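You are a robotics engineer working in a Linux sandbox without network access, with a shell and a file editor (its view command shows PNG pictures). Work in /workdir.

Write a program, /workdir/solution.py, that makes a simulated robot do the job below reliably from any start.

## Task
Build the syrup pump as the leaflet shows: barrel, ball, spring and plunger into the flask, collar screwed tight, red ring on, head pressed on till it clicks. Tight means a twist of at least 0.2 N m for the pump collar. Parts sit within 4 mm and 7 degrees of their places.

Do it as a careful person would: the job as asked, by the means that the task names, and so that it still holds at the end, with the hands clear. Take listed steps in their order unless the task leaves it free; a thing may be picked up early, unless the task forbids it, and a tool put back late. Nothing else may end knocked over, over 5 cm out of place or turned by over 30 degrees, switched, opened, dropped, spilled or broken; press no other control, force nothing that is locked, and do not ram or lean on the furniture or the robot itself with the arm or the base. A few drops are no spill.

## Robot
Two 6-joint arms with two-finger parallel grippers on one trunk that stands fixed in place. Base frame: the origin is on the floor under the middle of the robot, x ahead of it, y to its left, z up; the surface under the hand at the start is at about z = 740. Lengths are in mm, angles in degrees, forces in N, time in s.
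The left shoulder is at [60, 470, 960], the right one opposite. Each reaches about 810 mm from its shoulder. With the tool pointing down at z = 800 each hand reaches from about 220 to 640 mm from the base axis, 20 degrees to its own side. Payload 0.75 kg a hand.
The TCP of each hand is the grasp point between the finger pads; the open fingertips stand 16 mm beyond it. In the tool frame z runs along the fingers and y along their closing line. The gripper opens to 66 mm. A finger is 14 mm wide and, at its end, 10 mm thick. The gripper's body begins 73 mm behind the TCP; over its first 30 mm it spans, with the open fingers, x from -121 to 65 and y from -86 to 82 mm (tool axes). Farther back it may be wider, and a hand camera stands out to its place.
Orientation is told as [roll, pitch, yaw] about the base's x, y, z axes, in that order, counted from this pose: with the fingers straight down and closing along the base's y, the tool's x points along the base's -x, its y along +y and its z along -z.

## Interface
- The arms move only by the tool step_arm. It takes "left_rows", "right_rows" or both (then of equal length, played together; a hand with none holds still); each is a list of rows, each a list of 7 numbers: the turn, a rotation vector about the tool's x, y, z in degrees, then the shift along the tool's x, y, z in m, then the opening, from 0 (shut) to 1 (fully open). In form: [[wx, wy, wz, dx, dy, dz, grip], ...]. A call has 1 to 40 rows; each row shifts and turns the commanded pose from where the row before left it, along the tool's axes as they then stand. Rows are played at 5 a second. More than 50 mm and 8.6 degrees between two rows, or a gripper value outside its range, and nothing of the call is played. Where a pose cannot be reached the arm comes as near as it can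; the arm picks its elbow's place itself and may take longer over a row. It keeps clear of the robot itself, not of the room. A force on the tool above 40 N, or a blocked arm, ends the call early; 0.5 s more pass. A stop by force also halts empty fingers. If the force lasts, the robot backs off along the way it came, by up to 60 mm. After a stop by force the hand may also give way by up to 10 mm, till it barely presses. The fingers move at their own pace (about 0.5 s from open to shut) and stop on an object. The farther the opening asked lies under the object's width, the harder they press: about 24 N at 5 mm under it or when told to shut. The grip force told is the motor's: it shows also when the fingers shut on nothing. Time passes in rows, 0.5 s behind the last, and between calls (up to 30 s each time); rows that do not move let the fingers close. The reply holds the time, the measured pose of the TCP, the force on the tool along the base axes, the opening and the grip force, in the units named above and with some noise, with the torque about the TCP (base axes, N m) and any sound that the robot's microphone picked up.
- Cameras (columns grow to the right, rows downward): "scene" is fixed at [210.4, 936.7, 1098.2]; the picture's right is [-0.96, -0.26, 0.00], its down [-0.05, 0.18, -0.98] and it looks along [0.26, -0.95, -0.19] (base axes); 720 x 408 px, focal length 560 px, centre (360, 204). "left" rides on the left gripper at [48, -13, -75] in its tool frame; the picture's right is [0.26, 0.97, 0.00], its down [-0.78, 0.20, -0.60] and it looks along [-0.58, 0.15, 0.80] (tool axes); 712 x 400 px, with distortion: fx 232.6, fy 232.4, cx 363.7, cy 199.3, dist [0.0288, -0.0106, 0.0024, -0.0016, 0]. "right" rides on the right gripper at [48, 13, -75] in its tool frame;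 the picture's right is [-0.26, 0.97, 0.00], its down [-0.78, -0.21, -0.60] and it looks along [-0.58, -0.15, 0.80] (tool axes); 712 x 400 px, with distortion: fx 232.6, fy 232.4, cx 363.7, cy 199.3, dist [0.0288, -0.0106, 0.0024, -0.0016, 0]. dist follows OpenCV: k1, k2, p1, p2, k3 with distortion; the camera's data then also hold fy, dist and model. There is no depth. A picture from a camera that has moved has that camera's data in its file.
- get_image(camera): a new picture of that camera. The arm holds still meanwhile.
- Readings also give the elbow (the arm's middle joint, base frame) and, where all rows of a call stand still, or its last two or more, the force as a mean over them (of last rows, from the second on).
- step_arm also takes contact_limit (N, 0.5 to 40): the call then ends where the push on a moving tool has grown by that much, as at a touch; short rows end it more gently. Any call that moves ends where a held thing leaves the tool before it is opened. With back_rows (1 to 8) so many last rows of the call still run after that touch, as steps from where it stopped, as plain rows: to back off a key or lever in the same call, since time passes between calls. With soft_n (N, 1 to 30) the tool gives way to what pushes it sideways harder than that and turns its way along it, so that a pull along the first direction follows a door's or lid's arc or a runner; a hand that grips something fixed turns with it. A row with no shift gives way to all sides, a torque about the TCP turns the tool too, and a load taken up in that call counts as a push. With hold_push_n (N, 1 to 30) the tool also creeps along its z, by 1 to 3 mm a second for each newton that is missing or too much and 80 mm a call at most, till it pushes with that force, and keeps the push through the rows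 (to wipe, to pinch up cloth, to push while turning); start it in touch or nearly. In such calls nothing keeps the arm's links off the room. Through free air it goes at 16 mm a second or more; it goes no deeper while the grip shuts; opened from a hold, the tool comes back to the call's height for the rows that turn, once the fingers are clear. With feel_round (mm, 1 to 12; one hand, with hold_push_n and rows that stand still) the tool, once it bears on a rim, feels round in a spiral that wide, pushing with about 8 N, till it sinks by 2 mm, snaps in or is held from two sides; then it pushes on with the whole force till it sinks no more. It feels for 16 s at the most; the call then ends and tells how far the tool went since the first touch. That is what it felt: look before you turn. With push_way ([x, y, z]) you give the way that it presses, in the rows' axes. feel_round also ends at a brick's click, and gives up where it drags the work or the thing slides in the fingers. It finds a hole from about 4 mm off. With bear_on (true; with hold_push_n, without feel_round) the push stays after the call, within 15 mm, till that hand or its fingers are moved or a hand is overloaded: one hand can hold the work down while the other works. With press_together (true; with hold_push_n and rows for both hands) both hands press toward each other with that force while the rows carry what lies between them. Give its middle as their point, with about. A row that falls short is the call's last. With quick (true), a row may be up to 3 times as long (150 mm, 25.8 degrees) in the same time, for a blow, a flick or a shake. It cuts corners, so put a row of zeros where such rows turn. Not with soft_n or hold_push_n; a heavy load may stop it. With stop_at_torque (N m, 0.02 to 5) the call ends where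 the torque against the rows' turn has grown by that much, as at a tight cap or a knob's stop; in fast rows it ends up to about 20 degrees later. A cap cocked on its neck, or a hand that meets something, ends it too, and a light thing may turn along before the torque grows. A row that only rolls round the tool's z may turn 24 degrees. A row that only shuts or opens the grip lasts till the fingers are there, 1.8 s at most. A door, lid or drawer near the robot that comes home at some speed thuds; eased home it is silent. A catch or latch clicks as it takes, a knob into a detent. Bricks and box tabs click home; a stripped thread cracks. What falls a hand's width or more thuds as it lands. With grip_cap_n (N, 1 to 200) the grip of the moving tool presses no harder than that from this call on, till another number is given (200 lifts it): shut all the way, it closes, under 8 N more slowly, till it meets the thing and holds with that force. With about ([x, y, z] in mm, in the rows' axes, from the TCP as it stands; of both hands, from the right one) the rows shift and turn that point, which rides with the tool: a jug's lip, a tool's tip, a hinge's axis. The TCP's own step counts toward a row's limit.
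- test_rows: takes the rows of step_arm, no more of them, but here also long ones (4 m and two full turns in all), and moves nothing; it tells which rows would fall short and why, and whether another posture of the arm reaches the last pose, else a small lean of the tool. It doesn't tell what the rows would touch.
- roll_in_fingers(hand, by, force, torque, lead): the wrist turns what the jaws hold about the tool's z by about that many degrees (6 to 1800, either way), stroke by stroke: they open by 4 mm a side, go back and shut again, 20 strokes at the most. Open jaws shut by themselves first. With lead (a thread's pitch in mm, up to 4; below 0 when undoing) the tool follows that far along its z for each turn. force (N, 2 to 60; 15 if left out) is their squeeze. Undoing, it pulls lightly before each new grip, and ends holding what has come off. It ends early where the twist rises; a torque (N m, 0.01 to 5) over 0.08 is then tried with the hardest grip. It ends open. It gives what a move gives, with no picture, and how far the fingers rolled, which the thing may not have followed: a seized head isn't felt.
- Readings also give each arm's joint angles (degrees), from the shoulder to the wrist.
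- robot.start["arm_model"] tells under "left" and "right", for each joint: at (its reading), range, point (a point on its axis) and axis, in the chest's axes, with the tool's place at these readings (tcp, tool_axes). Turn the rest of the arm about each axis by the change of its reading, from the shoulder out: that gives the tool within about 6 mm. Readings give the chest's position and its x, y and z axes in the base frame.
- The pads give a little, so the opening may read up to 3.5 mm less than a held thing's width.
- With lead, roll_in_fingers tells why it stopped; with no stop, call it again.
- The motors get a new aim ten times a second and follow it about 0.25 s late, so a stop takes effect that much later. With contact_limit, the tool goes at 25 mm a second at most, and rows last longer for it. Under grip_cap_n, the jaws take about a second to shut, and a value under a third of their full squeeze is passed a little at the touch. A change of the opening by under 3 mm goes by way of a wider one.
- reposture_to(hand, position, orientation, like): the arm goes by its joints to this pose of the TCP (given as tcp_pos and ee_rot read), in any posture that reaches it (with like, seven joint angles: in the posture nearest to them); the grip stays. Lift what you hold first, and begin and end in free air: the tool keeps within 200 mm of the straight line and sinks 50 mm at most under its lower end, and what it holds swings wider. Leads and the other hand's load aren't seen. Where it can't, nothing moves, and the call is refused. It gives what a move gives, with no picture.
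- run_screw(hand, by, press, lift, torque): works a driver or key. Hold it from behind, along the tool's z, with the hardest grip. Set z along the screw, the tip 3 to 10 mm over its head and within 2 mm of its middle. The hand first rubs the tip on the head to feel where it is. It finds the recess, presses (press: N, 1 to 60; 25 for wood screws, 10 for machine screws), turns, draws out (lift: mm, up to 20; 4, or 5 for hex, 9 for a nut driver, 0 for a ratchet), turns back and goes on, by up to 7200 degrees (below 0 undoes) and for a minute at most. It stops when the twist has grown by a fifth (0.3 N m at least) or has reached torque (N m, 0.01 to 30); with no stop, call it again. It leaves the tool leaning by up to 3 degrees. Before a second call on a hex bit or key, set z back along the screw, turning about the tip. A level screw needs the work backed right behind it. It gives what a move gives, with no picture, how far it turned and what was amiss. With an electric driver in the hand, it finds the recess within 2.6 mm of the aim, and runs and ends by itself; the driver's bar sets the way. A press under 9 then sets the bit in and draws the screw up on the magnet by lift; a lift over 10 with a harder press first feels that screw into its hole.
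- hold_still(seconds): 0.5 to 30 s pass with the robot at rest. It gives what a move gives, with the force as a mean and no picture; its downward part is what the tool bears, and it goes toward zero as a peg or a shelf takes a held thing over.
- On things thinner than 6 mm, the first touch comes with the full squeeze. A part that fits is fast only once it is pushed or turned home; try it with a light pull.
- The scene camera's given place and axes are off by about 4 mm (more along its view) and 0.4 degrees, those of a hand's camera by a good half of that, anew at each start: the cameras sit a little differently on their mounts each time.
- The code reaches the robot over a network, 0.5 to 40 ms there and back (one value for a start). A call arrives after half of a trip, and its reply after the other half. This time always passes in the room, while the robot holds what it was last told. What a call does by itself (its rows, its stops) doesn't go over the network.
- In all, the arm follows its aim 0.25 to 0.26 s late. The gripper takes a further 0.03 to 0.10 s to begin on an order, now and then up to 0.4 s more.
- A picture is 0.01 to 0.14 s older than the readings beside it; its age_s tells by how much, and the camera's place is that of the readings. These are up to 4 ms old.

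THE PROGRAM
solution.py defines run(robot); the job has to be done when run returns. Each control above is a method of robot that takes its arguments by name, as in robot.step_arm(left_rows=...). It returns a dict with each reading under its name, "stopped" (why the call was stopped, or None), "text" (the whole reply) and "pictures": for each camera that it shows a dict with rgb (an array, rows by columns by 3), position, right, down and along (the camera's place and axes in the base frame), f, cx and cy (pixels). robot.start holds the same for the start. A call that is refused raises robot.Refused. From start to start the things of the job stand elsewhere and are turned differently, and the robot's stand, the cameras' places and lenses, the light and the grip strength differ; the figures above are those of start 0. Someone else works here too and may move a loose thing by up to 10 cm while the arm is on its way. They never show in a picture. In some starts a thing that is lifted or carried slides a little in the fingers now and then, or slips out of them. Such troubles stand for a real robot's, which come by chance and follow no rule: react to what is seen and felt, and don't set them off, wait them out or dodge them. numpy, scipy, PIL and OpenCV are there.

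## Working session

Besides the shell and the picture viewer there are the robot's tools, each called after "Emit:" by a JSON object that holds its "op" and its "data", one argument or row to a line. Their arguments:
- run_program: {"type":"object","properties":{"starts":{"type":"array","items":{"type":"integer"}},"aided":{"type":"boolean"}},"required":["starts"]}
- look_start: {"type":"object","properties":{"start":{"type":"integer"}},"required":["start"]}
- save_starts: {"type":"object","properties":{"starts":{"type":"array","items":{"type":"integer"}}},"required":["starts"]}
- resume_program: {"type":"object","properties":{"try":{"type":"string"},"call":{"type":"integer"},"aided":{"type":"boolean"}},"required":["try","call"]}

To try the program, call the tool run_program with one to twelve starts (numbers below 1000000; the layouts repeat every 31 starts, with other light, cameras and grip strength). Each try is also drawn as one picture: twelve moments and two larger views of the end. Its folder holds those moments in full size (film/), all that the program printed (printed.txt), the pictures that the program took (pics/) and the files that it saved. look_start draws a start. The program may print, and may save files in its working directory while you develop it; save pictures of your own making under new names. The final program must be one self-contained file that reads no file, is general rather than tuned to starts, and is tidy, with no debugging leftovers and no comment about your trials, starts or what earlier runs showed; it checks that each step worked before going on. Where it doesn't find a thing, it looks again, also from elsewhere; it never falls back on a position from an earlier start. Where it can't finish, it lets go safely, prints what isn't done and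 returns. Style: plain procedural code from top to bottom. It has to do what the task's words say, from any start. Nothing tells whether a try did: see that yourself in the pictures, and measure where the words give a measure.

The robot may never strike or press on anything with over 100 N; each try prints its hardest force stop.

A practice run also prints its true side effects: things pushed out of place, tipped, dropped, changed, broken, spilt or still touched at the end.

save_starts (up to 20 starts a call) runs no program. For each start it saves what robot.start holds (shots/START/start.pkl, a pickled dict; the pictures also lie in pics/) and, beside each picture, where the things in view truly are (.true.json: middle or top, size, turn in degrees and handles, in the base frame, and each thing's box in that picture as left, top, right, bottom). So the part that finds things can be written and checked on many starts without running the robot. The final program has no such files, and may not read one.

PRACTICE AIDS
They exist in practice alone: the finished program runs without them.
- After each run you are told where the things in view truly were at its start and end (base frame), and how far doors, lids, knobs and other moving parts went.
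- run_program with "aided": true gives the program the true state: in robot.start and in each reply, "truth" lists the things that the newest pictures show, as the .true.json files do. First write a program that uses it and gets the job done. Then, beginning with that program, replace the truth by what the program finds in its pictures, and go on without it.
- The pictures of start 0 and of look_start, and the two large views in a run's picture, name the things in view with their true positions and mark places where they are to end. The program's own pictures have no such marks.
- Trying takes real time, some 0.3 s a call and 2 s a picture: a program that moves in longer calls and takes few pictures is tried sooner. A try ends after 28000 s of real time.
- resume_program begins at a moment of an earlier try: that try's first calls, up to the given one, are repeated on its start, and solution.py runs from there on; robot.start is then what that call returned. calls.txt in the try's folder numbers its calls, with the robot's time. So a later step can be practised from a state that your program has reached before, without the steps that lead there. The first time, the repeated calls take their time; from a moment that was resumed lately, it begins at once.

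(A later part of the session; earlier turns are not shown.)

View /workdir/tmp/a.png

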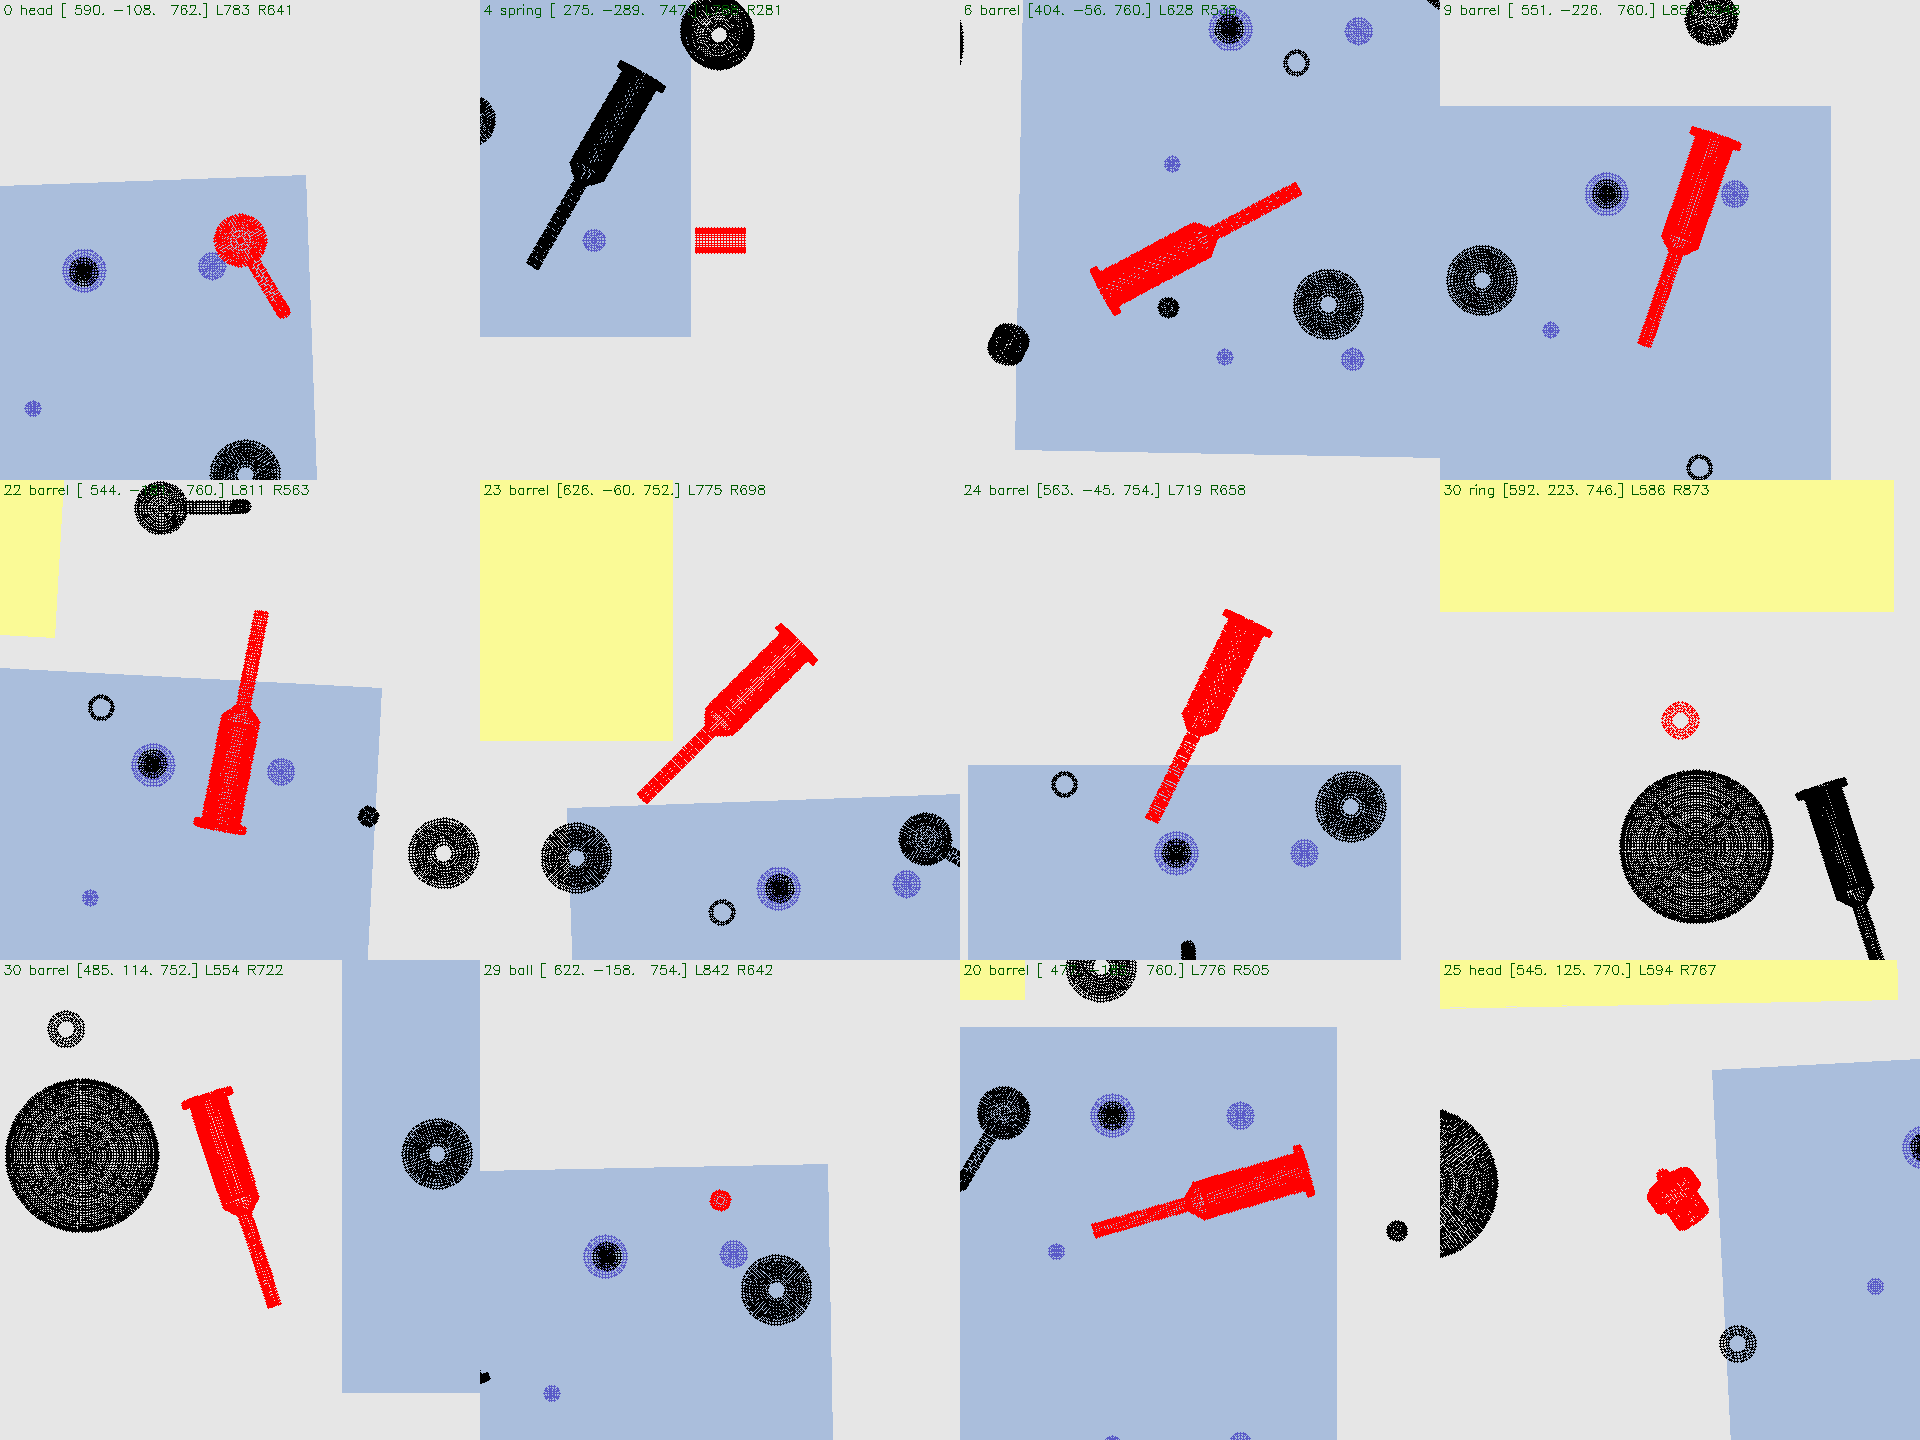

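```bash
cd /workdir && ls && wc -l src/* exp/lib.py && cat src/10_core.py src/15_shapes.py
```

```text
__pycache__
build.sh
dev_wrap.py
devlib.py
exp
mont.py
pics
py
runs
sheet.py
shots
solution.py
src
start0
tmp
  329 src/10_core.py
   62 src/15_shapes.py
  144 src/20_camera.py
  115 src/30_calibrate.py
  110 src/40_outline.py
  101 src/50_room.py
   54 src/55_travel.py
   85 src/60_grasp.py
  160 exp/lib.py
 1160 total
"""Builds the syrup pump: barrel, ball, spring, plunger, collar, ring and head go onto the flask.

Lengths are in mm, angles in degrees. A pose is a pair (place, axes) in the base frame.
"""
import cv2
import numpy as np
from scipy import ndimage
from scipy.spatial.transform import Rotation

HANDS = ("left", "right")
SIDE = {"left": 1, "right": -1}
UP = np.array([0.0, 0.0, 1.0])
TABLE_Z, BOARD_Z = 740.0, 748.0
FULL_OPEN = 66.0

STATE = {}


class Trouble(Exception):
    """A step did not work out."""


# ---------------------------------------------------------------- geometry

def unit(v):
    v = np.asarray(v, float)
    return v / (np.linalg.norm(v, axis=-1, keepdims=True) + 1e-12)


def turn(vector):
    return Rotation.from_rotvec(vector, degrees=True).as_matrix()


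def turn_of(axes):
    return Rotation.from_matrix(axes).as_rotvec(degrees=True)


def about_y(angle):
    c, s = np.cos(np.radians(angle)), np.sin(np.radians(angle))
    return np.array([[c, 0, s], [0, 1, 0], [-s, 0, c]])


def about_z(angle):
    c, s = np.cos(np.radians(angle)), np.sin(np.radians(angle))
    return np.array([[c, -s, 0], [s, c, 0], [0, 0, 1]])


def heading(angle):
    return about_z(angle)[:, 0]


def bearing(v):
    return np.degrees(np.arctan2(v[1], v[0]))


def wrap(angle):
    return (angle + 180) % 360 - 180


def angle_between(a, b):
    return np.degrees(np.arccos(np.clip(unit(a) @ unit(b), -1, 1)))


def frame_on(axis):
    """Axes whose z is the given direction."""
    z = unit(axis)
    x = unit(np.cross([0, 1, 0] if abs(z[1]) < 0.9 else [1, 0, 0], z))
    return np.column_stack([x, np.cross(z, x), z])


def chain(outer, inner):
    return outer[0] + outer[1] @ inner[0], outer[1] @ inner[1]


def relative(outer, pose):
    return (pose[0] - outer[0]) @ outer[1], outer[1].T @ pose[1]


def carry(pose, points):
    return pose[0] + np.asarray(points, float) @ pose[1].T


def moved(pose, shift):
    return pose[0] + shift, pose[1]


def solve(misfit, x, spread, scale, rounds=4, noise=0.5):
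    """Robust least squares. The unknowns are expected at zero, give or take their spread.

    Returns the unknowns, the misfits left and the unknowns' covariance.
    """
    x, spread = np.array(x, float), np.array(spread, float)
    for _ in range(rounds):
        errors = misfit(x)
        slopes = np.array([(misfit(x + 1e-3 * step) - errors) * 1e3 for step in np.eye(len(x))])
        step = np.zeros(len(x))
        for _ in range(4):
            weighted = slopes / (1 + ((errors + step @ slopes) / scale) ** 2) / noise ** 2
            normal = weighted @ slopes.T + np.diag(spread ** -2)
            step = -np.linalg.solve(normal, weighted @ errors + x / spread ** 2)
        x = x + step
    return x, misfit(x), np.linalg.inv(normal)


# ---------------------------------------------------------------- the arms' kinematics

UPPER_ARM = np.array([59.55, 0.0, 300.0])
FOREARM, WRIST_TO_TCP = 300.0, 199.8
TOOL_DOWN = np.diag([-1.0, 1.0, -1.0])
JOINT_LOW = np.array([-60, -60, 20, -160, 14, -168])
JOINT_HIGH = np.array([130, 69.5, 160, 160, 120, 168])


def shoulder(hand):
    return np.array([60.0, 470.0 * SIDE[hand], 960.0])


def links(hand, q):
    """The elbow, the wrist, the tool's axes and the six joint axes."""
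    s = SIDE[hand]
    waist = about_z(-s * q[0])
    fore = waist @ about_y(q[1] + q[2])
    rolled = fore @ about_z(-s * q[3])
    tool = rolled @ about_y(q[4]) @ about_z(-s * q[5])
    elbow = shoulder(hand) + waist @ about_y(q[1]) @ UPPER_ARM
    axes = np.array([-s * UP, waist[:, 1], waist[:, 1], -s * fore[:, 2], rolled[:, 1], -s * tool[:, 2]])
    return elbow, elbow + FOREARM * fore[:, 2], tool, axes


def forward(hand, q):
    _, wrist, tool, _ = links(hand, q)
    return wrist + WRIST_TO_TCP * tool[:, 2], tool


def inverse(hand, place, axes):
    """The joint angles for a pose; out of reach, those of the stretched arm."""
    s = SIDE[hand]
    wrist = place - WRIST_TO_TCP * axes[:, 2] - shoulder(hand)
    upper = np.linalg.norm(UPPER_ARM)
    crook = np.arctan2(UPPER_ARM[0], UPPER_ARM[2])
    bend = np.arccos(np.clip((wrist @ wrist - upper ** 2 - FOREARM ** 2) / (2 * upper * FOREARM), -1, 1))
    lean = np.arctan2(np.hypot(*wrist[:2]), wrist[2])
    lean -= np.arctan2(FOREARM * np.sin(bend), upper + FOREARM * np.cos(bend))
    q = np.degrees([-s * np.arctan2(wrist[1], wrist[0]), lean - crook, bend + crook])
    m = (about_z(-s * q[0]) @ about_y(q[1] + q[2])).T @ axes
    return np.r_[q, np.degrees([-s * np.arctan2(m[1, 2], m[0, 2]), np.arccos(np.clip(m[2, 2], -1, 1)),
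                                -s * np.arctan2(m[2, 1], -m[2, 0])])]


def weight_torque(hand, q):
    """The torque of the arm's own weight on each joint, N m."""
    elbow, wrist, tool, axes = links(hand, q)
    base = shoulder(hand)
    points = np.array([base, base, elbow, wrist, wrist, wrist])
    centres = np.array([(base + elbow) / 2, 0.45 * elbow + 0.55 * wrist, wrist + tool @ [-10, 0, 90]])
    carried = np.array([[0.8, 0.7, 0.9]] * 2 + [[0, 0.7, 0.9]] + [[0, 0, 0.9]] * 3)
    moment = carried @ centres - carried.sum(1)[:, None] * points
    return 0.00981 * (moment[:, 0] * axes[:, 1] - moment[:, 1] * axes[:, 0])


def joint_error(hand, q):
    """What the joints truly stand beyond their readings."""
    arm = STATE[hand]
    return arm["offsets"] + arm["flex"] * (weight_torque(hand, q) - [0, 7, 3.8, 0, 0, 0])


def true_pose(hand, q):
    return forward(hand, q + joint_error(hand, q))


def joints_for(hand, place, axes):
    """The readings at which the tool truly has this pose."""
    q = inverse(hand, place, axes)
    return q - joint_error(hand, q)


def joint_margin(q):
    return min((q - JOINT_LOW).min(), (JOINT_HIGH - q).min())


def sag_and_drag(hand, q):
    """How far each joint hangs beyond its command, and how far friction makes it trail."""
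    load = weight_torque(hand, q)
    sag = [0, 0.35, 0, 0, -0.15, 0] + load * [0, 0.1, 0.17, 0.4, 0.3, 0]
    return sag, np.array([0.27, 0.13 * abs(load[1]), 0.45, 0.25, 0.2, 0.4])


# ---------------------------------------------------------------- moving

def take_reply(reply):
    STATE["reply"] = reply
    for hand in HANDS:
        axes = Rotation.from_euler("xyz", reply[hand + "_ee_rot"], degrees=True).as_matrix() @ TOOL_DOWN
        STATE[hand]["q"] = inverse(hand, np.array(reply[hand + "_tcp_pos"], float), axes)
        STATE[hand]["width"] = reply[hand + "_grip_width"]
    return reply


def begin(robot):
    STATE.clear()
    STATE.update(robot=robot, things={})
    for hand in HANDS:
        STATE[hand] = {"offsets": np.zeros(6), "flex": np.zeros(6), "mount": np.zeros(6), "grip": FULL_OPEN,
                       "holds": None}
    take_reply(robot.start)
    for hand in HANDS:
        STATE[hand]["command"] = STATE[hand]["q"].copy()


def tool_pose(hand):
    return true_pose(hand, STATE[hand]["q"])


def play(hand, commands, **options):
    """Sends joint commands, one a row. Returns why the arm was stopped, if it was."""
    arm = STATE[hand]
    rows = []
    place, axes = forward(hand, arm["command"])
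    for q in commands:
        goal, goal_axes = forward(hand, q)
        spin = turn_of(axes.T @ goal_axes)
        count = int(max(np.linalg.norm(goal - place) / 48, np.linalg.norm(spin) / 8.4)) + 1
        for k in range(count):
            shift = (axes @ turn(spin * k / count)).T @ (goal - place) / count / 1000
            rows.append([float(v) for v in (*(spin / count), *shift, arm["grip"] / FULL_OPEN)])
        place, axes = goal, goal_axes
    arm["command"] = np.array(commands[-1])
    for k in range(0, len(rows), 40):
        reply = take_reply(STATE["robot"].step_arm(**{hand + "_rows": rows[k:k + 40]}, **options))
        if reply["stopped"] or "out of reach" in reply["text"]:
            lose_command(hand)
            return reply["stopped"] or "out of reach"
    return None


def lose_command(hand):
    """After a move that the robot steered itself, the command is only known roughly."""
    arm = STATE[hand]
    arm["command"] = arm["q"] - sag_and_drag(hand, arm["q"])[0]
    arm["lost"] = True


def renew_command(hand):
    """In free air, gives the arm an absolute command at the place where it stands."""
    arm = STATE[hand]
    command = arm["q"] - sag_and_drag(hand, arm["q"])[0]
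    place, axes = forward(hand, command)
    angles = Rotation.from_matrix(axes @ TOOL_DOWN).as_euler("xyz", degrees=True)
    try:
        take_reply(STATE["robot"].reposture_to(hand=hand, position=place.tolist(), orientation=angles.tolist(),
                                               like=np.insert(command, 2, 0).tolist()))
    except STATE["robot"].Refused:
        return
    arm["command"], arm["lost"] = command, False


def follow(hand, path, **options):
    """Leads the joints along a list of readings, making up for sag and friction."""
    commands, last, way = [], STATE[hand]["q"].copy(), np.zeros(6)
    for q in path:
        shifted = abs(q - last) > 0.08
        way[shifted] = np.sign(q - last)[shifted]
        last[shifted] = q[shifted]
        sag, drag = sag_and_drag(hand, q)
        commands.append(q - sag + way * drag)
    return play(hand, commands, **options)


def joint_path(hand, start, goal, step=35.0):
    """Readings along a move by the joints, gentle at its ends."""
    rough = [forward(hand, start + (goal - start) * t) for t in np.linspace(0, 1, 7)]
    length = sum(max(np.linalg.norm(b[0] - a[0]) / step, np.linalg.norm(turn_of(a[1].T @ b[1])) / 7)
                 for a, b in zip(rough, rough[1:]))
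    shares = np.cumsum([0.5] + [1.0] * int(length) + [0.5, 0.2])
    return [start + (goal - start) * t for t in shares / shares[-1]]


def straight_path(hand, start, goal, step=10.0):
    """Readings along a straight move between two true poses."""
    spin = turn_of(start[1].T @ goal[1])
    count = int(max(np.linalg.norm(goal[0] - start[0]) / step, np.linalg.norm(spin) / 5)) + 1
    return [joints_for(hand, start[0] + (goal[0] - start[0]) * t, start[1] @ turn(spin * t))
            for t in np.arange(1, count + 1) / count]


def move_joints(hand, goal, step=35.0):
    return follow(hand, joint_path(hand, STATE[hand]["q"], np.asarray(goal, float), step))


def move_straight(hand, pose, step=10.0, **options):
    return follow(hand, straight_path(hand, tool_pose(hand), pose, step), **options)


def joint_levers(hand, q, point):
    """How a point that rides with the tool moves for a degree at each joint."""
    here = carry(true_pose(hand, q), point)
    return np.column_stack([(carry(true_pose(hand, q + 0.01 * e), point) - here) * 100 for e in np.eye(6)])


def settle(hand, pose, point=(0, 0, 10), level=0.8, height=1.5, tries=8):
    """Works a point of the tool to where this pose has it, against friction. Returns what is left to go."""
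    arm = STATE[hand]
    goal, aim = joints_for(hand, *pose), carry(pose, point)
    extra = np.zeros(6)
    for _ in range(tries):
        miss = aim - carry(tool_pose(hand), point)
        if np.hypot(*miss[:2]) < level and abs(miss[2]) < height or np.linalg.norm(miss) > 12:
            break
        step = np.where(abs(goal - arm["q"]) > [0.35, 0.6, 0.7, 1.2, 1.2, 1.0], goal - arm["q"], 0)
        levers = joint_levers(hand, arm["q"], point)
        weights = np.array([1, 1, 1 if abs(miss[2]) > height else 0.1])
        freedom = np.array([0.15, 0.5 if abs(miss[2]) > height else 0.02, 0.15, 1, 1, 0.01])
        scaled = weights[:, None] * levers * freedom
        step += freedom * np.linalg.solve(scaled.T @ scaled + 0.1 * np.eye(6), scaled.T @ (weights * (miss - levers @ step)))
        way = np.sign(step) * (abs(step) * np.linalg.norm(levers, axis=0) > 0.25) + np.sign(step) * (abs(step) > 0.9)
        way = np.sign(way)
        extra = np.where(way * extra > 0, extra, 0)
        sag, drag = sag_and_drag(hand, arm["q"])
        wanted = arm["q"] + step
        if play(hand, [np.where(way != 0, wanted - sag + 0.8 * way * drag + extra, arm["command"])]):
            break
        extra = np.clip(extra + 0.7 * (wanted - arm["q"]) * (way != 0), -0.6, 0.6)
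    return aim - carry(tool_pose(hand), point)


def set_grip(hand, width, **options):
    STATE[hand]["grip"] = float(np.clip(width, 0, FULL_OPEN))
    play(hand, [STATE[hand]["command"]] * 2, **options)
    return STATE[hand]["width"]


# ---------------------------------------------------------------- the parts' shapes

def turned(*corners):
    """A solid turned about z, from the corners (radius, height) of its section, counter-clockwise."""
    return np.array(corners, float), (np.zeros(3), np.eye(3))


def rod(start, end, radius):
    along = np.subtract(end, start)
    length = np.linalg.norm(along)
    return turned((0, 0), (radius, 0), (radius, length), (0, length))[0], (np.array(start, float), frame_on(along))


SHAPES = {
    "flask": [turned((0, 0), (47.5, 0), (47.5, 98), (45.1, 108), (37.5, 119), (16.7, 132), (16.7, 150), (12.5, 150),
                     (12.5, 100), (0, 100))],
    "barrel": [turned((0, 0), (4, 0), (4, 60), (11.75, 68), (11.75, 135), (16, 135), (16, 138), (10.4, 138),
                      (9, 136.5), (9, 72), (0, 72))],
    "ball": [turned(*[(6 * np.sin(a), 6 - 6 * np.cos(a)) for a in np.linspace(0, np.pi, 13)])],
    "spring": [turned((6.3, 0), (7.6, 0), (7.6, 30), (6.3, 30))],
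    "plunger": [turned((0, 0), (8.5, 0), (8.5, 10.5), (5, 10.5), (5, 73), (4, 74), (0, 74))],
    "collar": [turned((18, 0), (21.5, 0), (21.5, 20), (5.65, 20), (5.65, 17), (18, 17))],
    "ring": [turned((5.7, 0), (11, 0), (11, 13), (5.7, 13))],
    "head": [turned((5.3, 0), (11, 0), (11, 17), (16, 17), (16, 27), (14, 29), (0, 29), (0, 12), (5.3, 12)),
             rod((14, 0, 21.5), (47, 0, 20.8), 3.75), rod((46, 0, 21.3), (52.5, 0, 10.3), 3.7)],
}
HEIGHT = {name: solids[0][0][:, 1].max() for name, solids in SHAPES.items()}


def solids_of(name, pose):
    return [(profile, chain(pose, local)) for profile, local in SHAPES[name]]


def inside_profile(profile, r, z):
    a, b = profile, np.roll(profile, -1, 0)
    a, b = a[a[:, 1] != b[:, 1]], b[a[:, 1] != b[:, 1]]
    share = (z[..., None] - a[:, 1]) / (b[:, 1] - a[:, 1])
    return ((share >= 0) & (share < 1) & (r[..., None] < a[:, 0] + share * (b[:, 0] - a[:, 0]))).sum(-1) % 2 == 1


def distance_to(solid, points):
    """How far each point is from the solid; below zero inside it."""
    profile, (place, axes) = solid
    local = (points - place) @ axes
    spots = np.column_stack([np.hypot(local[:, 0], local[:, 1]), local[:, 2]])
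    steps = np.roll(profile, -1, 0) - profile
    offsets = spots[:, None] - profile
    shares = np.clip((offsets * steps).sum(2) / (steps * steps).sum(1), 0, 1)
    distance = np.linalg.norm(offsets - shares[..., None] * steps, axis=2).min(1)
    return np.where(inside_profile(profile, *spots.T), -distance, distance)


def surface_points(solids, spacing):
    points = []
    for profile, pose in solids:
        for a, b in zip(profile, np.roll(profile, -1, 0)):
            for r, z in np.linspace(a, b, int(np.linalg.norm(b - a) / spacing) + 1, endpoint=False):
                angles = np.linspace(0, 2 * np.pi, 4 * int(np.ceil(1.6 * r / spacing)) or 1, endpoint=False)
                points.append(carry(pose, np.column_stack([r * np.cos(angles), r * np.sin(angles), z + 0 * angles])))
    return np.vstack(points)
```

```bash
cd /workdir && cat src/20_camera.py src/30_calibrate.py src/40_outline.py
```

```text
# ---------------------------------------------------------------- the hand cameras

LEFT_CAMERA_PLACE = np.array([47.8, -12.7, -74.85])
LEFT_CAMERA_AXES = Rotation.from_matrix(np.array([[0.2558, 0.9667, 0.0], [-0.776, 0.2054, -0.5965],
                                                  [-0.5766, 0.1526, 0.8026]]).T).as_matrix()


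def camera_in_tool(hand):
    mirror = np.array([1, SIDE[hand], 1])
    axes = mirror[:, None] * LEFT_CAMERA_AXES * [SIDE[hand], 1, 1]
    mount = STATE[hand]["mount"]
    return LEFT_CAMERA_PLACE * mirror + mount[:3], turn(mount[3:]) @ axes


def camera_pose(hand, q):
    place, axes = true_pose(hand, q)
    offset, twist = camera_in_tool(hand)
    return place + axes @ offset, axes @ twist


def project(view, points, pose=None):
    place, axes = view["pose"] if pose is None else pose
    lens = view["lens"]
    seen = (np.asarray(points, float) - place) @ axes
    depth = np.maximum(seen[..., 2], 0.01)
    x, y = seen[..., 0] / depth, seen[..., 1] / depth
    k1, k2, p1, p2 = lens["dist"][:4]
    r2 = np.minimum(x * x + y * y, 4.2)
    gain = 1 + k1 * r2 + k2 * r2 * r2
    near = r2 < 4.2
    return np.stack([lens["f"] * (x * gain + near * (2 * p1 * x * y + p2 * (r2 + 2 * x * x))) + lens["cx"],
                     lens["fy"] * (y * gain + near * (p1 * (r2 + 2 * y * y) + 2 * p2 * x * y)) + lens["cy"]], -1)


def rays(view, pixels):
    """Directions of pixels in the camera's own axes."""
    lens = view["lens"]
    pixels = np.asarray(pixels, float)
    a, b = (pixels[..., 0] - lens["cx"]) / lens["f"], (pixels[..., 1] - lens["cy"]) / lens["fy"]
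    k1, k2, p1, p2 = lens["dist"][:4]
    x, y = a, b
    for _ in range(8):
        r2 = np.minimum(x * x + y * y, 4.2)
        gain = 1 + k1 * r2 + k2 * r2 * r2
        x, y = (a - 2 * p1 * x * y - p2 * (r2 + 2 * x * x)) / gain, (b - p1 * (r2 + 2 * y * y) - 2 * p2 * x * y) / gain
    return np.stack([x, y, np.ones_like(x)], -1)


def on_plane(pose, directions, height):
    d = directions @ pose[1].T
    return pose[0] + d * ((height - pose[0][2]) / np.minimum(d[..., 2], -1e-3))[..., None]


def sample(image, pixels):
    """The picture's values at these pixels; zero outside it."""
    flat = np.clip(np.asarray(pixels, np.float32).reshape(-1, 2), -9999, 9999)
    padded = np.zeros(((len(flat) // 1024 + 1) * 1024, 2), np.float32)
    padded[:len(flat)] = flat
    values = cv2.remap(image, padded.reshape(-1, 1024, 2), None, cv2.INTER_LINEAR, borderMode=cv2.BORDER_CONSTANT)
    return values.reshape((-1,) + image.shape[2:])[:len(flat)].reshape(np.shape(pixels)[:-1] + image.shape[2:])


def blur(image, sigma):
    return cv2.GaussianBlur(image.astype(np.float32), (0, 0), sigma)


def make_view(hand, picture):
    arm = STATE[hand]
    return {"hand": hand, "rgb": np.asarray(picture["rgb"], np.float32), "q": arm["q"].copy(), "width": arm["width"],
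            "lens": {key: picture[key] for key in ("f", "fy", "cx", "cy", "dist")}, "pose": camera_pose(hand, arm["q"])}


def look(hand):
    return make_view(hand, STATE["robot"].get_image(camera=hand)["pictures"][hand])


# One finger in the tool's axes, y counted from its pad: the corners of the tip, and the far ends of the
# two long edges that the camera sees. FINGER_PIECES are convex pieces that together cover the finger.
FINGER_EDGES = np.array([[8.77, 0.33, 17.34], [-1.13, -0.08, 16.29], [20.04, 26.13, -39.86], [-28.84, 7.68, -60.23]])
FINGER_PIECES = [np.vstack([FINGER_EDGES, [19, 8, -60]]),
                 np.array([[17.2 + 10.5 * np.cos(a), y, -49 + 10.5 * np.sin(a)]
                           for a in np.radians(np.arange(-90, 91, 30)) for y in (6.5, 27.5)]),
                 np.array([[x, y, z] for x, z in ((19.7, -48), (19.7, -75), (-29, -60), (-29, -72)) for y in (7, 27.5)])]


def on_finger(points, width, side):
    return (points + [0, width / 2, 0]) * [1, side, 1]


def fill_hull(mask, pixels, value):
    corners = cv2.convexHull(np.clip(pixels * 16, -60000, 60000).astype(np.int32))
    cv2.fillConvexPoly(mask, corners, value, shift=4)


def free_of_fingers(view):
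    """1 where the picture shows something other than the hand's own fingers."""
    if "free" not in view:
        mask = np.ones(view["rgb"].shape[:2], np.uint8)
        for side in (-1, 1):
            for piece in FINGER_PIECES:
                points = on_finger(piece, view["width"], side)
                fill_hull(mask, project(view, points, camera_in_tool(view["hand"])), 0)
        view["free"] = cv2.erode(mask, np.ones((7, 7)), borderValue=1).astype(np.float32)
    return view["free"]


def whitened(view):
    """The picture divided by the colour of the table top."""
    if "white" not in view:
        rows, columns = view["rgb"].shape[:2]
        grid = np.stack(np.meshgrid(np.arange(4, columns, 8), np.arange(4, rows, 8)), -1).reshape(-1, 2)
        x, y, _ = on_plane(view["pose"], rays(view, grid), TABLE_Z).T
        free = sample(free_of_fingers(view), grid) > 0.5
        table = free & (x > 240) & (x < 740) & (y > -400) & (y < 480)
        colours = sample(view["rgb"], grid[table if table.sum() > 60 else free])
        light = colours.sum(1)
        low, high = np.percentile(light, [82, 96])
        view["white"] = view["rgb"] / np.median(colours[(light >= low) & (light <= high)], 0).astype(np.float32)
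    return view["white"]


def step_along(image, pixels, normals, reach, sign=1):
    """Looks along each normal for the steepest rise (sign -1: fall, 0: either). Returns offsets and heights."""
    spots = np.arange(-reach - 1.5, reach + 1.6, 0.5)
    values = sample(image, pixels[:, None] + normals[:, None] * spots[None, :, None])
    rise = values[:, 4:] - values[:, :-4]
    if rise.ndim == 3:
        rise = np.linalg.norm(rise, axis=2) / np.sqrt(3)
    else:
        sign = np.broadcast_to(sign, len(pixels))[:, None]
        rise = np.where(sign == 0, abs(rise), rise * sign)
    rows = np.arange(len(pixels))
    best = (rise[:, 1:-1] * (1 - 0.4 * (spots[3:-3] / reach) ** 2)).argmax(1) + 1
    before, peak, after = rise[rows, best - 1], rise[rows, best], rise[rows, best + 1]
    fine = np.clip(0.25 * (before - after) / np.minimum(before - 2 * peak + after, -1e-6), -0.5, 0.5)
    return spots[best + 2] + fine, np.where((peak >= before) & (peak >= after), peak, 0)


def normals_of(view, points, tangents, pose=None):
    pixels = project(view, points, pose)
    along = unit(project(view, points + 0.1 * tangents, pose) - pixels)
    return pixels, np.column_stack([-along[:, 1], along[:, 0]])


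# ---------------------------------------------------------------- calibration

BOARD_HALF = np.array([160.0, 135.0])
USUAL_FLEX = np.array([0, 0.01, 0.08, 0, 0.05, 0])


def finger_outline(width):
    points, tangents = [], []
    for side in (-1, 1):
        for a, b, shares in ((0, 2, np.linspace(0.08, 0.6, 10)), (1, 0, np.linspace(0.25, 0.75, 4)),
                             (3, 1, np.linspace(0.15, 0.95, 12))):
            edge = FINGER_EDGES[b] - FINGER_EDGES[a]
            points.append(on_finger(FINGER_EDGES[a] + shares[:, None] * edge, width, side))
            tangents.append(np.tile(-side * unit(edge) * [1, side, 1], (len(shares), 1)))
    return np.vstack(points), np.vstack(tangents)


def calibrate_mount(hand, views):
    """Finds how the camera sits on the hand from the outline of the open fingers."""
    arm = STATE[hand]
    greys = [blur(view["rgb"].mean(2), 0.6) for view in views]
    for reach in (16, 10, 6, 3, 2):
        marks = []
        for view, grey in zip(views, greys):
            points, tangents = finger_outline(view["width"])
            pixels, normals = normals_of(view, points, tangents, camera_in_tool(hand))
            light = np.percentile(grey[:120], 75)
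            offsets, heights = step_along(np.minimum(grey, 0.5 * light) if reach > 3 else grey, pixels, normals, reach)
            good = heights > 0.1 * light
            marks.append((view, points[good], (pixels + normals * offsets[:, None])[good], normals[good]))

        def misfit(mount):
            arm["mount"] = mount
            pose = camera_in_tool(hand)
            return np.concatenate([((project(view, points, pose) - seen) * normals).sum(1)
                                   for view, points, seen, normals in marks])

        arm["mount"] = solve(misfit, arm["mount"], [4, 4, 4, 0.35, 0.35, 0.35], max(0.4, reach / 6), 2)[0]


def board_colour(view):
    """True where the picture has the blue-grey of the parts board."""
    white = blur(whitened(view), 1.2) + 0.02
    tint = np.log(white[..., 2] / white[..., 0])
    return (tint > 0.065) & (tint < 0.3) & (white[..., 1] > 0.3) & (white[..., 1] < 0.95) & (free_of_fingers(view) > 0)


def board_rim(view):
    """Pixels at which the board meets the lighter table, with their outward normals."""
    mask = cv2.morphologyEx(board_colour(view).astype(np.uint8), cv2.MORPH_OPEN, np.ones((5, 5)))
    contours = [c[:, 0].astype(float) for c in cv2.findContours(mask, cv2.RETR_EXTERNAL, cv2.CHAIN_APPROX_NONE)[0]
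                if cv2.contourArea(c) > 800]
    if not contours:
        return np.zeros((0, 2)), np.zeros((0, 2))
    pixels = np.vstack([c[::5] for c in contours])
    along = unit(np.vstack([(np.roll(c, -7, 0) - np.roll(c, 7, 0))[::5] for c in contours]))
    normals = np.column_stack([-along[:, 1], along[:, 0]])
    red = blur(whitened(view)[..., 0], 0.7)
    offsets, heights = step_along(red, pixels, normals, 4)
    pixels = pixels + normals * offsets[:, None]
    good = (heights > 0.08) & (sample(red, pixels + 4 * normals) > 1.12 * sample(red, pixels - 4 * normals))
    for way in (-5, 5):
        good &= sample(free_of_fingers(view), pixels + way * normals) > 0.99
    return pixels[good], normals[good]


def rough_board(views):
    xs, ys = np.arange(180, 760, 4.0), np.arange(-460, 240, 4.0)
    grid = np.stack(np.meshgrid(xs, ys, [BOARD_Z], indexing="ij"), -1)[:, :, 0]
    votes = sum(2 * sample(board_colour(view).astype(np.float32), project(view, grid))
                - sample(free_of_fingers(view), project(view, grid)) for view in views)
    fit = ndimage.uniform_filter(np.clip(votes / 2, -1, 1), (BOARD_HALF / 2).astype(int), mode="constant", cval=-1)
    if fit.max() < 0.2:
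        raise Trouble("the parts board is not to be seen")
    i, j = np.unravel_index(fit.argmax(), fit.shape)
    return np.array([xs[i], ys[j], 0.0])


def rim_misfit(pose, directions, nudged):
    """How far, in pixels, the seen rim lies off the nearest side of the board."""
    board = STATE["board"]
    axes = about_z(board[2])[:2, :2]
    eye = (pose[0][:2] - board[:2]) @ axes
    rows = np.arange(len(directions))
    spots = (on_plane(pose, directions, BOARD_Z)[:, :2] - board[:2]) @ axes
    outward = (on_plane(pose, nudged, BOARD_Z)[:, :2] - board[:2]) @ axes - spots
    axis = (abs(abs(spots) - BOARD_HALF)).argmin(1)
    side = np.sign(spots[rows, axis])
    facing = side * eye[axis] > BOARD_HALF[axis]
    deeper = (pose[0][2] - TABLE_Z) / (pose[0][2] - BOARD_Z)
    place = eye[axis] + (spots[rows, axis] - eye[axis]) * np.where(facing, deeper, 1)
    return (side * place - BOARD_HALF[axis]) / np.maximum(side * outward[rows, axis], 0.5)


def calibrate_joints(views):
    """Finds the joints' errors and the board's place that make all views of the board's rim agree."""
    board = rough_board(views)
    rims = [(view, rays(view, pixels), rays(view, pixels + normals))
            for view in views for pixels, normals in [board_rim(view)] if len(pixels)]
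    spread = np.r_[np.tile([1, 0.7, 0.7, 2.5, 1.5, 2.5, 0.05, 0.1, 0.1, 0.1, 0.5], 2), 100, 100, 10]

    def misfit(x):
        for hand, part in zip(HANDS, (x[:10], x[11:21])):
            STATE[hand]["offsets"], STATE[hand]["flex"] = part[:6], np.r_[0, part[6:], 0] + USUAL_FLEX
        STATE["board"] = board + x[22:]
        return np.concatenate([rim_misfit(camera_pose(view["hand"], view["q"]), seen, nudged)
                               + x[10 if view["hand"] == "left" else 21] for view, seen, nudged in rims])

    x = np.zeros(len(spread))
    for scale in (12, 4, 1.2, 0.5):
        x, errors, _ = solve(misfit, x, spread, scale, 3, max(scale, 1.5))
    for view in views:
        view["pose"] = camera_pose(view["hand"], view["q"])
    return np.median(abs(errors))


# ---------------------------------------------------------------- fitting outlines to pictures

def hidden_by(solid, points, eye):
    """Whether the solid stands between each point and the eye."""
    profile, (place, axes) = solid
    points, eye = (points - place) @ axes, (eye - place) @ axes
    way = unit(eye - points)
    flat = (way[:, :2] ** 2).sum(1) + 1e-9
    middle = -(points[:, :2] * way[:, :2]).sum(1) / flat
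    half = np.sqrt(np.maximum(middle ** 2 - ((points[:, :2] ** 2).sum(1) - profile[:, 0].max() ** 2) / flat, 0))
    ends = np.sort(([profile[:, 1].min(), profile[:, 1].max()] - points[:, 2:]) / (way[:, 2:] + 1e-9), 1)
    first = np.maximum(np.maximum(middle - half, ends[:, 0]), 0)
    last = np.minimum(np.minimum(middle + half, ends[:, 1]), np.linalg.norm(eye - points, axis=1))
    hidden = last > first
    steps = first[hidden, None] + (last - first)[hidden, None] * np.linspace(0.02, 0.98, 25)
    spots = points[hidden, None] + way[hidden, None] * steps[..., None]
    hidden[hidden] = inside_profile(profile, np.hypot(spots[..., 0], spots[..., 1]), spots[..., 2]).any(1)
    return hidden


def solid_edges(solid, eye, spacing):
    """Points, tangents and outward directions on those rims and contours of a solid that face the eye."""
    profile, pose = solid
    eye = (eye - pose[0]) @ pose[1]
    steps = np.roll(profile, -1, 0) - profile
    along = unit(steps)
    normals = along[:, ::-1] * [1, -1]
    far = np.hypot(*eye[:2]) + 1e-6
    level = (normals * (profile - [0, eye[2]])).sum(1)
    rows = []
    for k, (r, z) in enumerate(profile):
        if r > 0.01:
            count = int(2 * np.pi * r / spacing) + 6
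            angles = (np.arange(count) + 0.5) * 2 * np.pi / count
            before, after = (normals[j, 0] * far * np.cos(angles) > level[j] for j in (k - 1, k))
            convex = normals[k - 1] @ along[k] < 0
            sharp = along[k - 1] @ along[k] < 0.8
            lift = unit(normals[k - 1] + normals[k])
            rows += [(r, z, a, *lift, 0, 0, 1) for a in angles[((before ^ after) & convex) | (before & after & sharp)]]
        if abs(level[k]) < normals[k, 0] * far:
            count = int(np.linalg.norm(steps[k]) / spacing + 0.7)
            angle = np.arccos(level[k] / (normals[k, 0] * far))
            rows += [(*(profile[k] + (j + 0.5) / count * steps[k]), side * angle, *normals[k], *along[k], 0)
                     for j in range(count) for side in (-1, 1)]
    r, z, angle, lift_r, lift_z, along_r, along_z, round_about = np.array(rows).reshape(-1, 8).T[..., None]
    angle = angle + np.arctan2(eye[1], eye[0])
    out = np.hstack([np.cos(angle), np.sin(angle), 0 * angle])
    return (carry(pose, r * out + z * UP), (along_r * out + along_z * UP + round_about * np.cross(UP, out)) @ pose[1].T,
            (lift_r * out + lift_z * UP) @ pose[1].T)


def edges_seen(view, solids, blockers=(), spacing=2.5):
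    """Points and tangents on the edges that this view shows of the solids; spacing is in pixels."""
    eye = view["pose"][0]
    step = spacing * max(np.linalg.norm(eye - solids[0][1][0]), 80) / view["lens"]["f"]
    points, tangents, lifts = (np.vstack(part) for part in zip(*[solid_edges(solid, eye, step) for solid in solids]))
    seen = sample(free_of_fingers(view), project(view, points)) > 0.99
    for solid in [*solids, *blockers]:
        seen[seen] = ~hidden_by(solid, (points + 0.15 * lifts)[seen], eye)
    return points[seen], tangents[seen]


def edge_picture(view):
    """The picture on a scale on which steps in dark and in light places count alike."""
    if "edges" not in view:
        view["edges"] = blur(np.sqrt(whitened(view) + 0.02), 0.6)
    return view["edges"]


def fit_pose(views, solids_at, spread, reaches=(5, 3, 2, 1.5), start=None, blockers=(), looseness=0.3):
    """Moves solids till their edges lie on those in the pictures.

    solids_at(x) gives the solids for unknowns x, which are expected at zero give or take their spread.
    Each camera may be off its place by about looseness. Returns x, the share of edges met and x's covariance.
    """
    size = len(spread)
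    spread = np.r_[spread, [looseness] * 3 * len(views)]
    x = np.r_[np.zeros(size) if start is None else start, np.zeros(3 * len(views))]
    for reach in reaches:
        marks, wanted, solids = [], 0, solids_at(x[:size])
        for k, view in enumerate(views):
            pose = moved(view["pose"], x[size + 3 * k:][:3])
            points, tangents = edges_seen(view, solids, blockers)
            wanted += len(points)
            if len(points):
                pixels, normals = normals_of(view, points, tangents, pose)
                offsets, heights = step_along(edge_picture(view), pixels, normals, reach)
                owners = np.argmin([abs(distance_to(solid, points)) for solid in solids], 0)
                for j, (_, frame) in enumerate(solids):
                    good = (heights > 0.02) & (owners == j)
                    marks.append((k, j, (points[good] - frame[0]) @ frame[1],
                                  (pixels + normals * offsets[:, None])[good], normals[good]))
        if wanted < 10:
            return x[:size], 0.0, np.diag(spread[:size] ** 2)

        def misfit(x):
            solids = solids_at(x[:size])
            return np.concatenate([((project(views[k], carry(solids[j][1], local) - x[size + 3 * k:][:3]) - seen)
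                                    * normals).sum(1) for k, j, local, seen, normals in marks])

        x, errors, covariance = solve(misfit, x, spread, reach / 4, 1, max(reach / 2, 1))
    return x[:size], (abs(errors) < 0.7).sum() / wanted, covariance[:size, :size]


def nudged(pose, x, pivot):
    """The pose shifted by x[:3] and turned by x[3:6] about the point of its axis at the height pivot."""
    axes = turn(x[3:6]) @ pose[1]
    return pose[0] + x[:3] + pivot * (pose[1] - axes)[:, 2], axes
```

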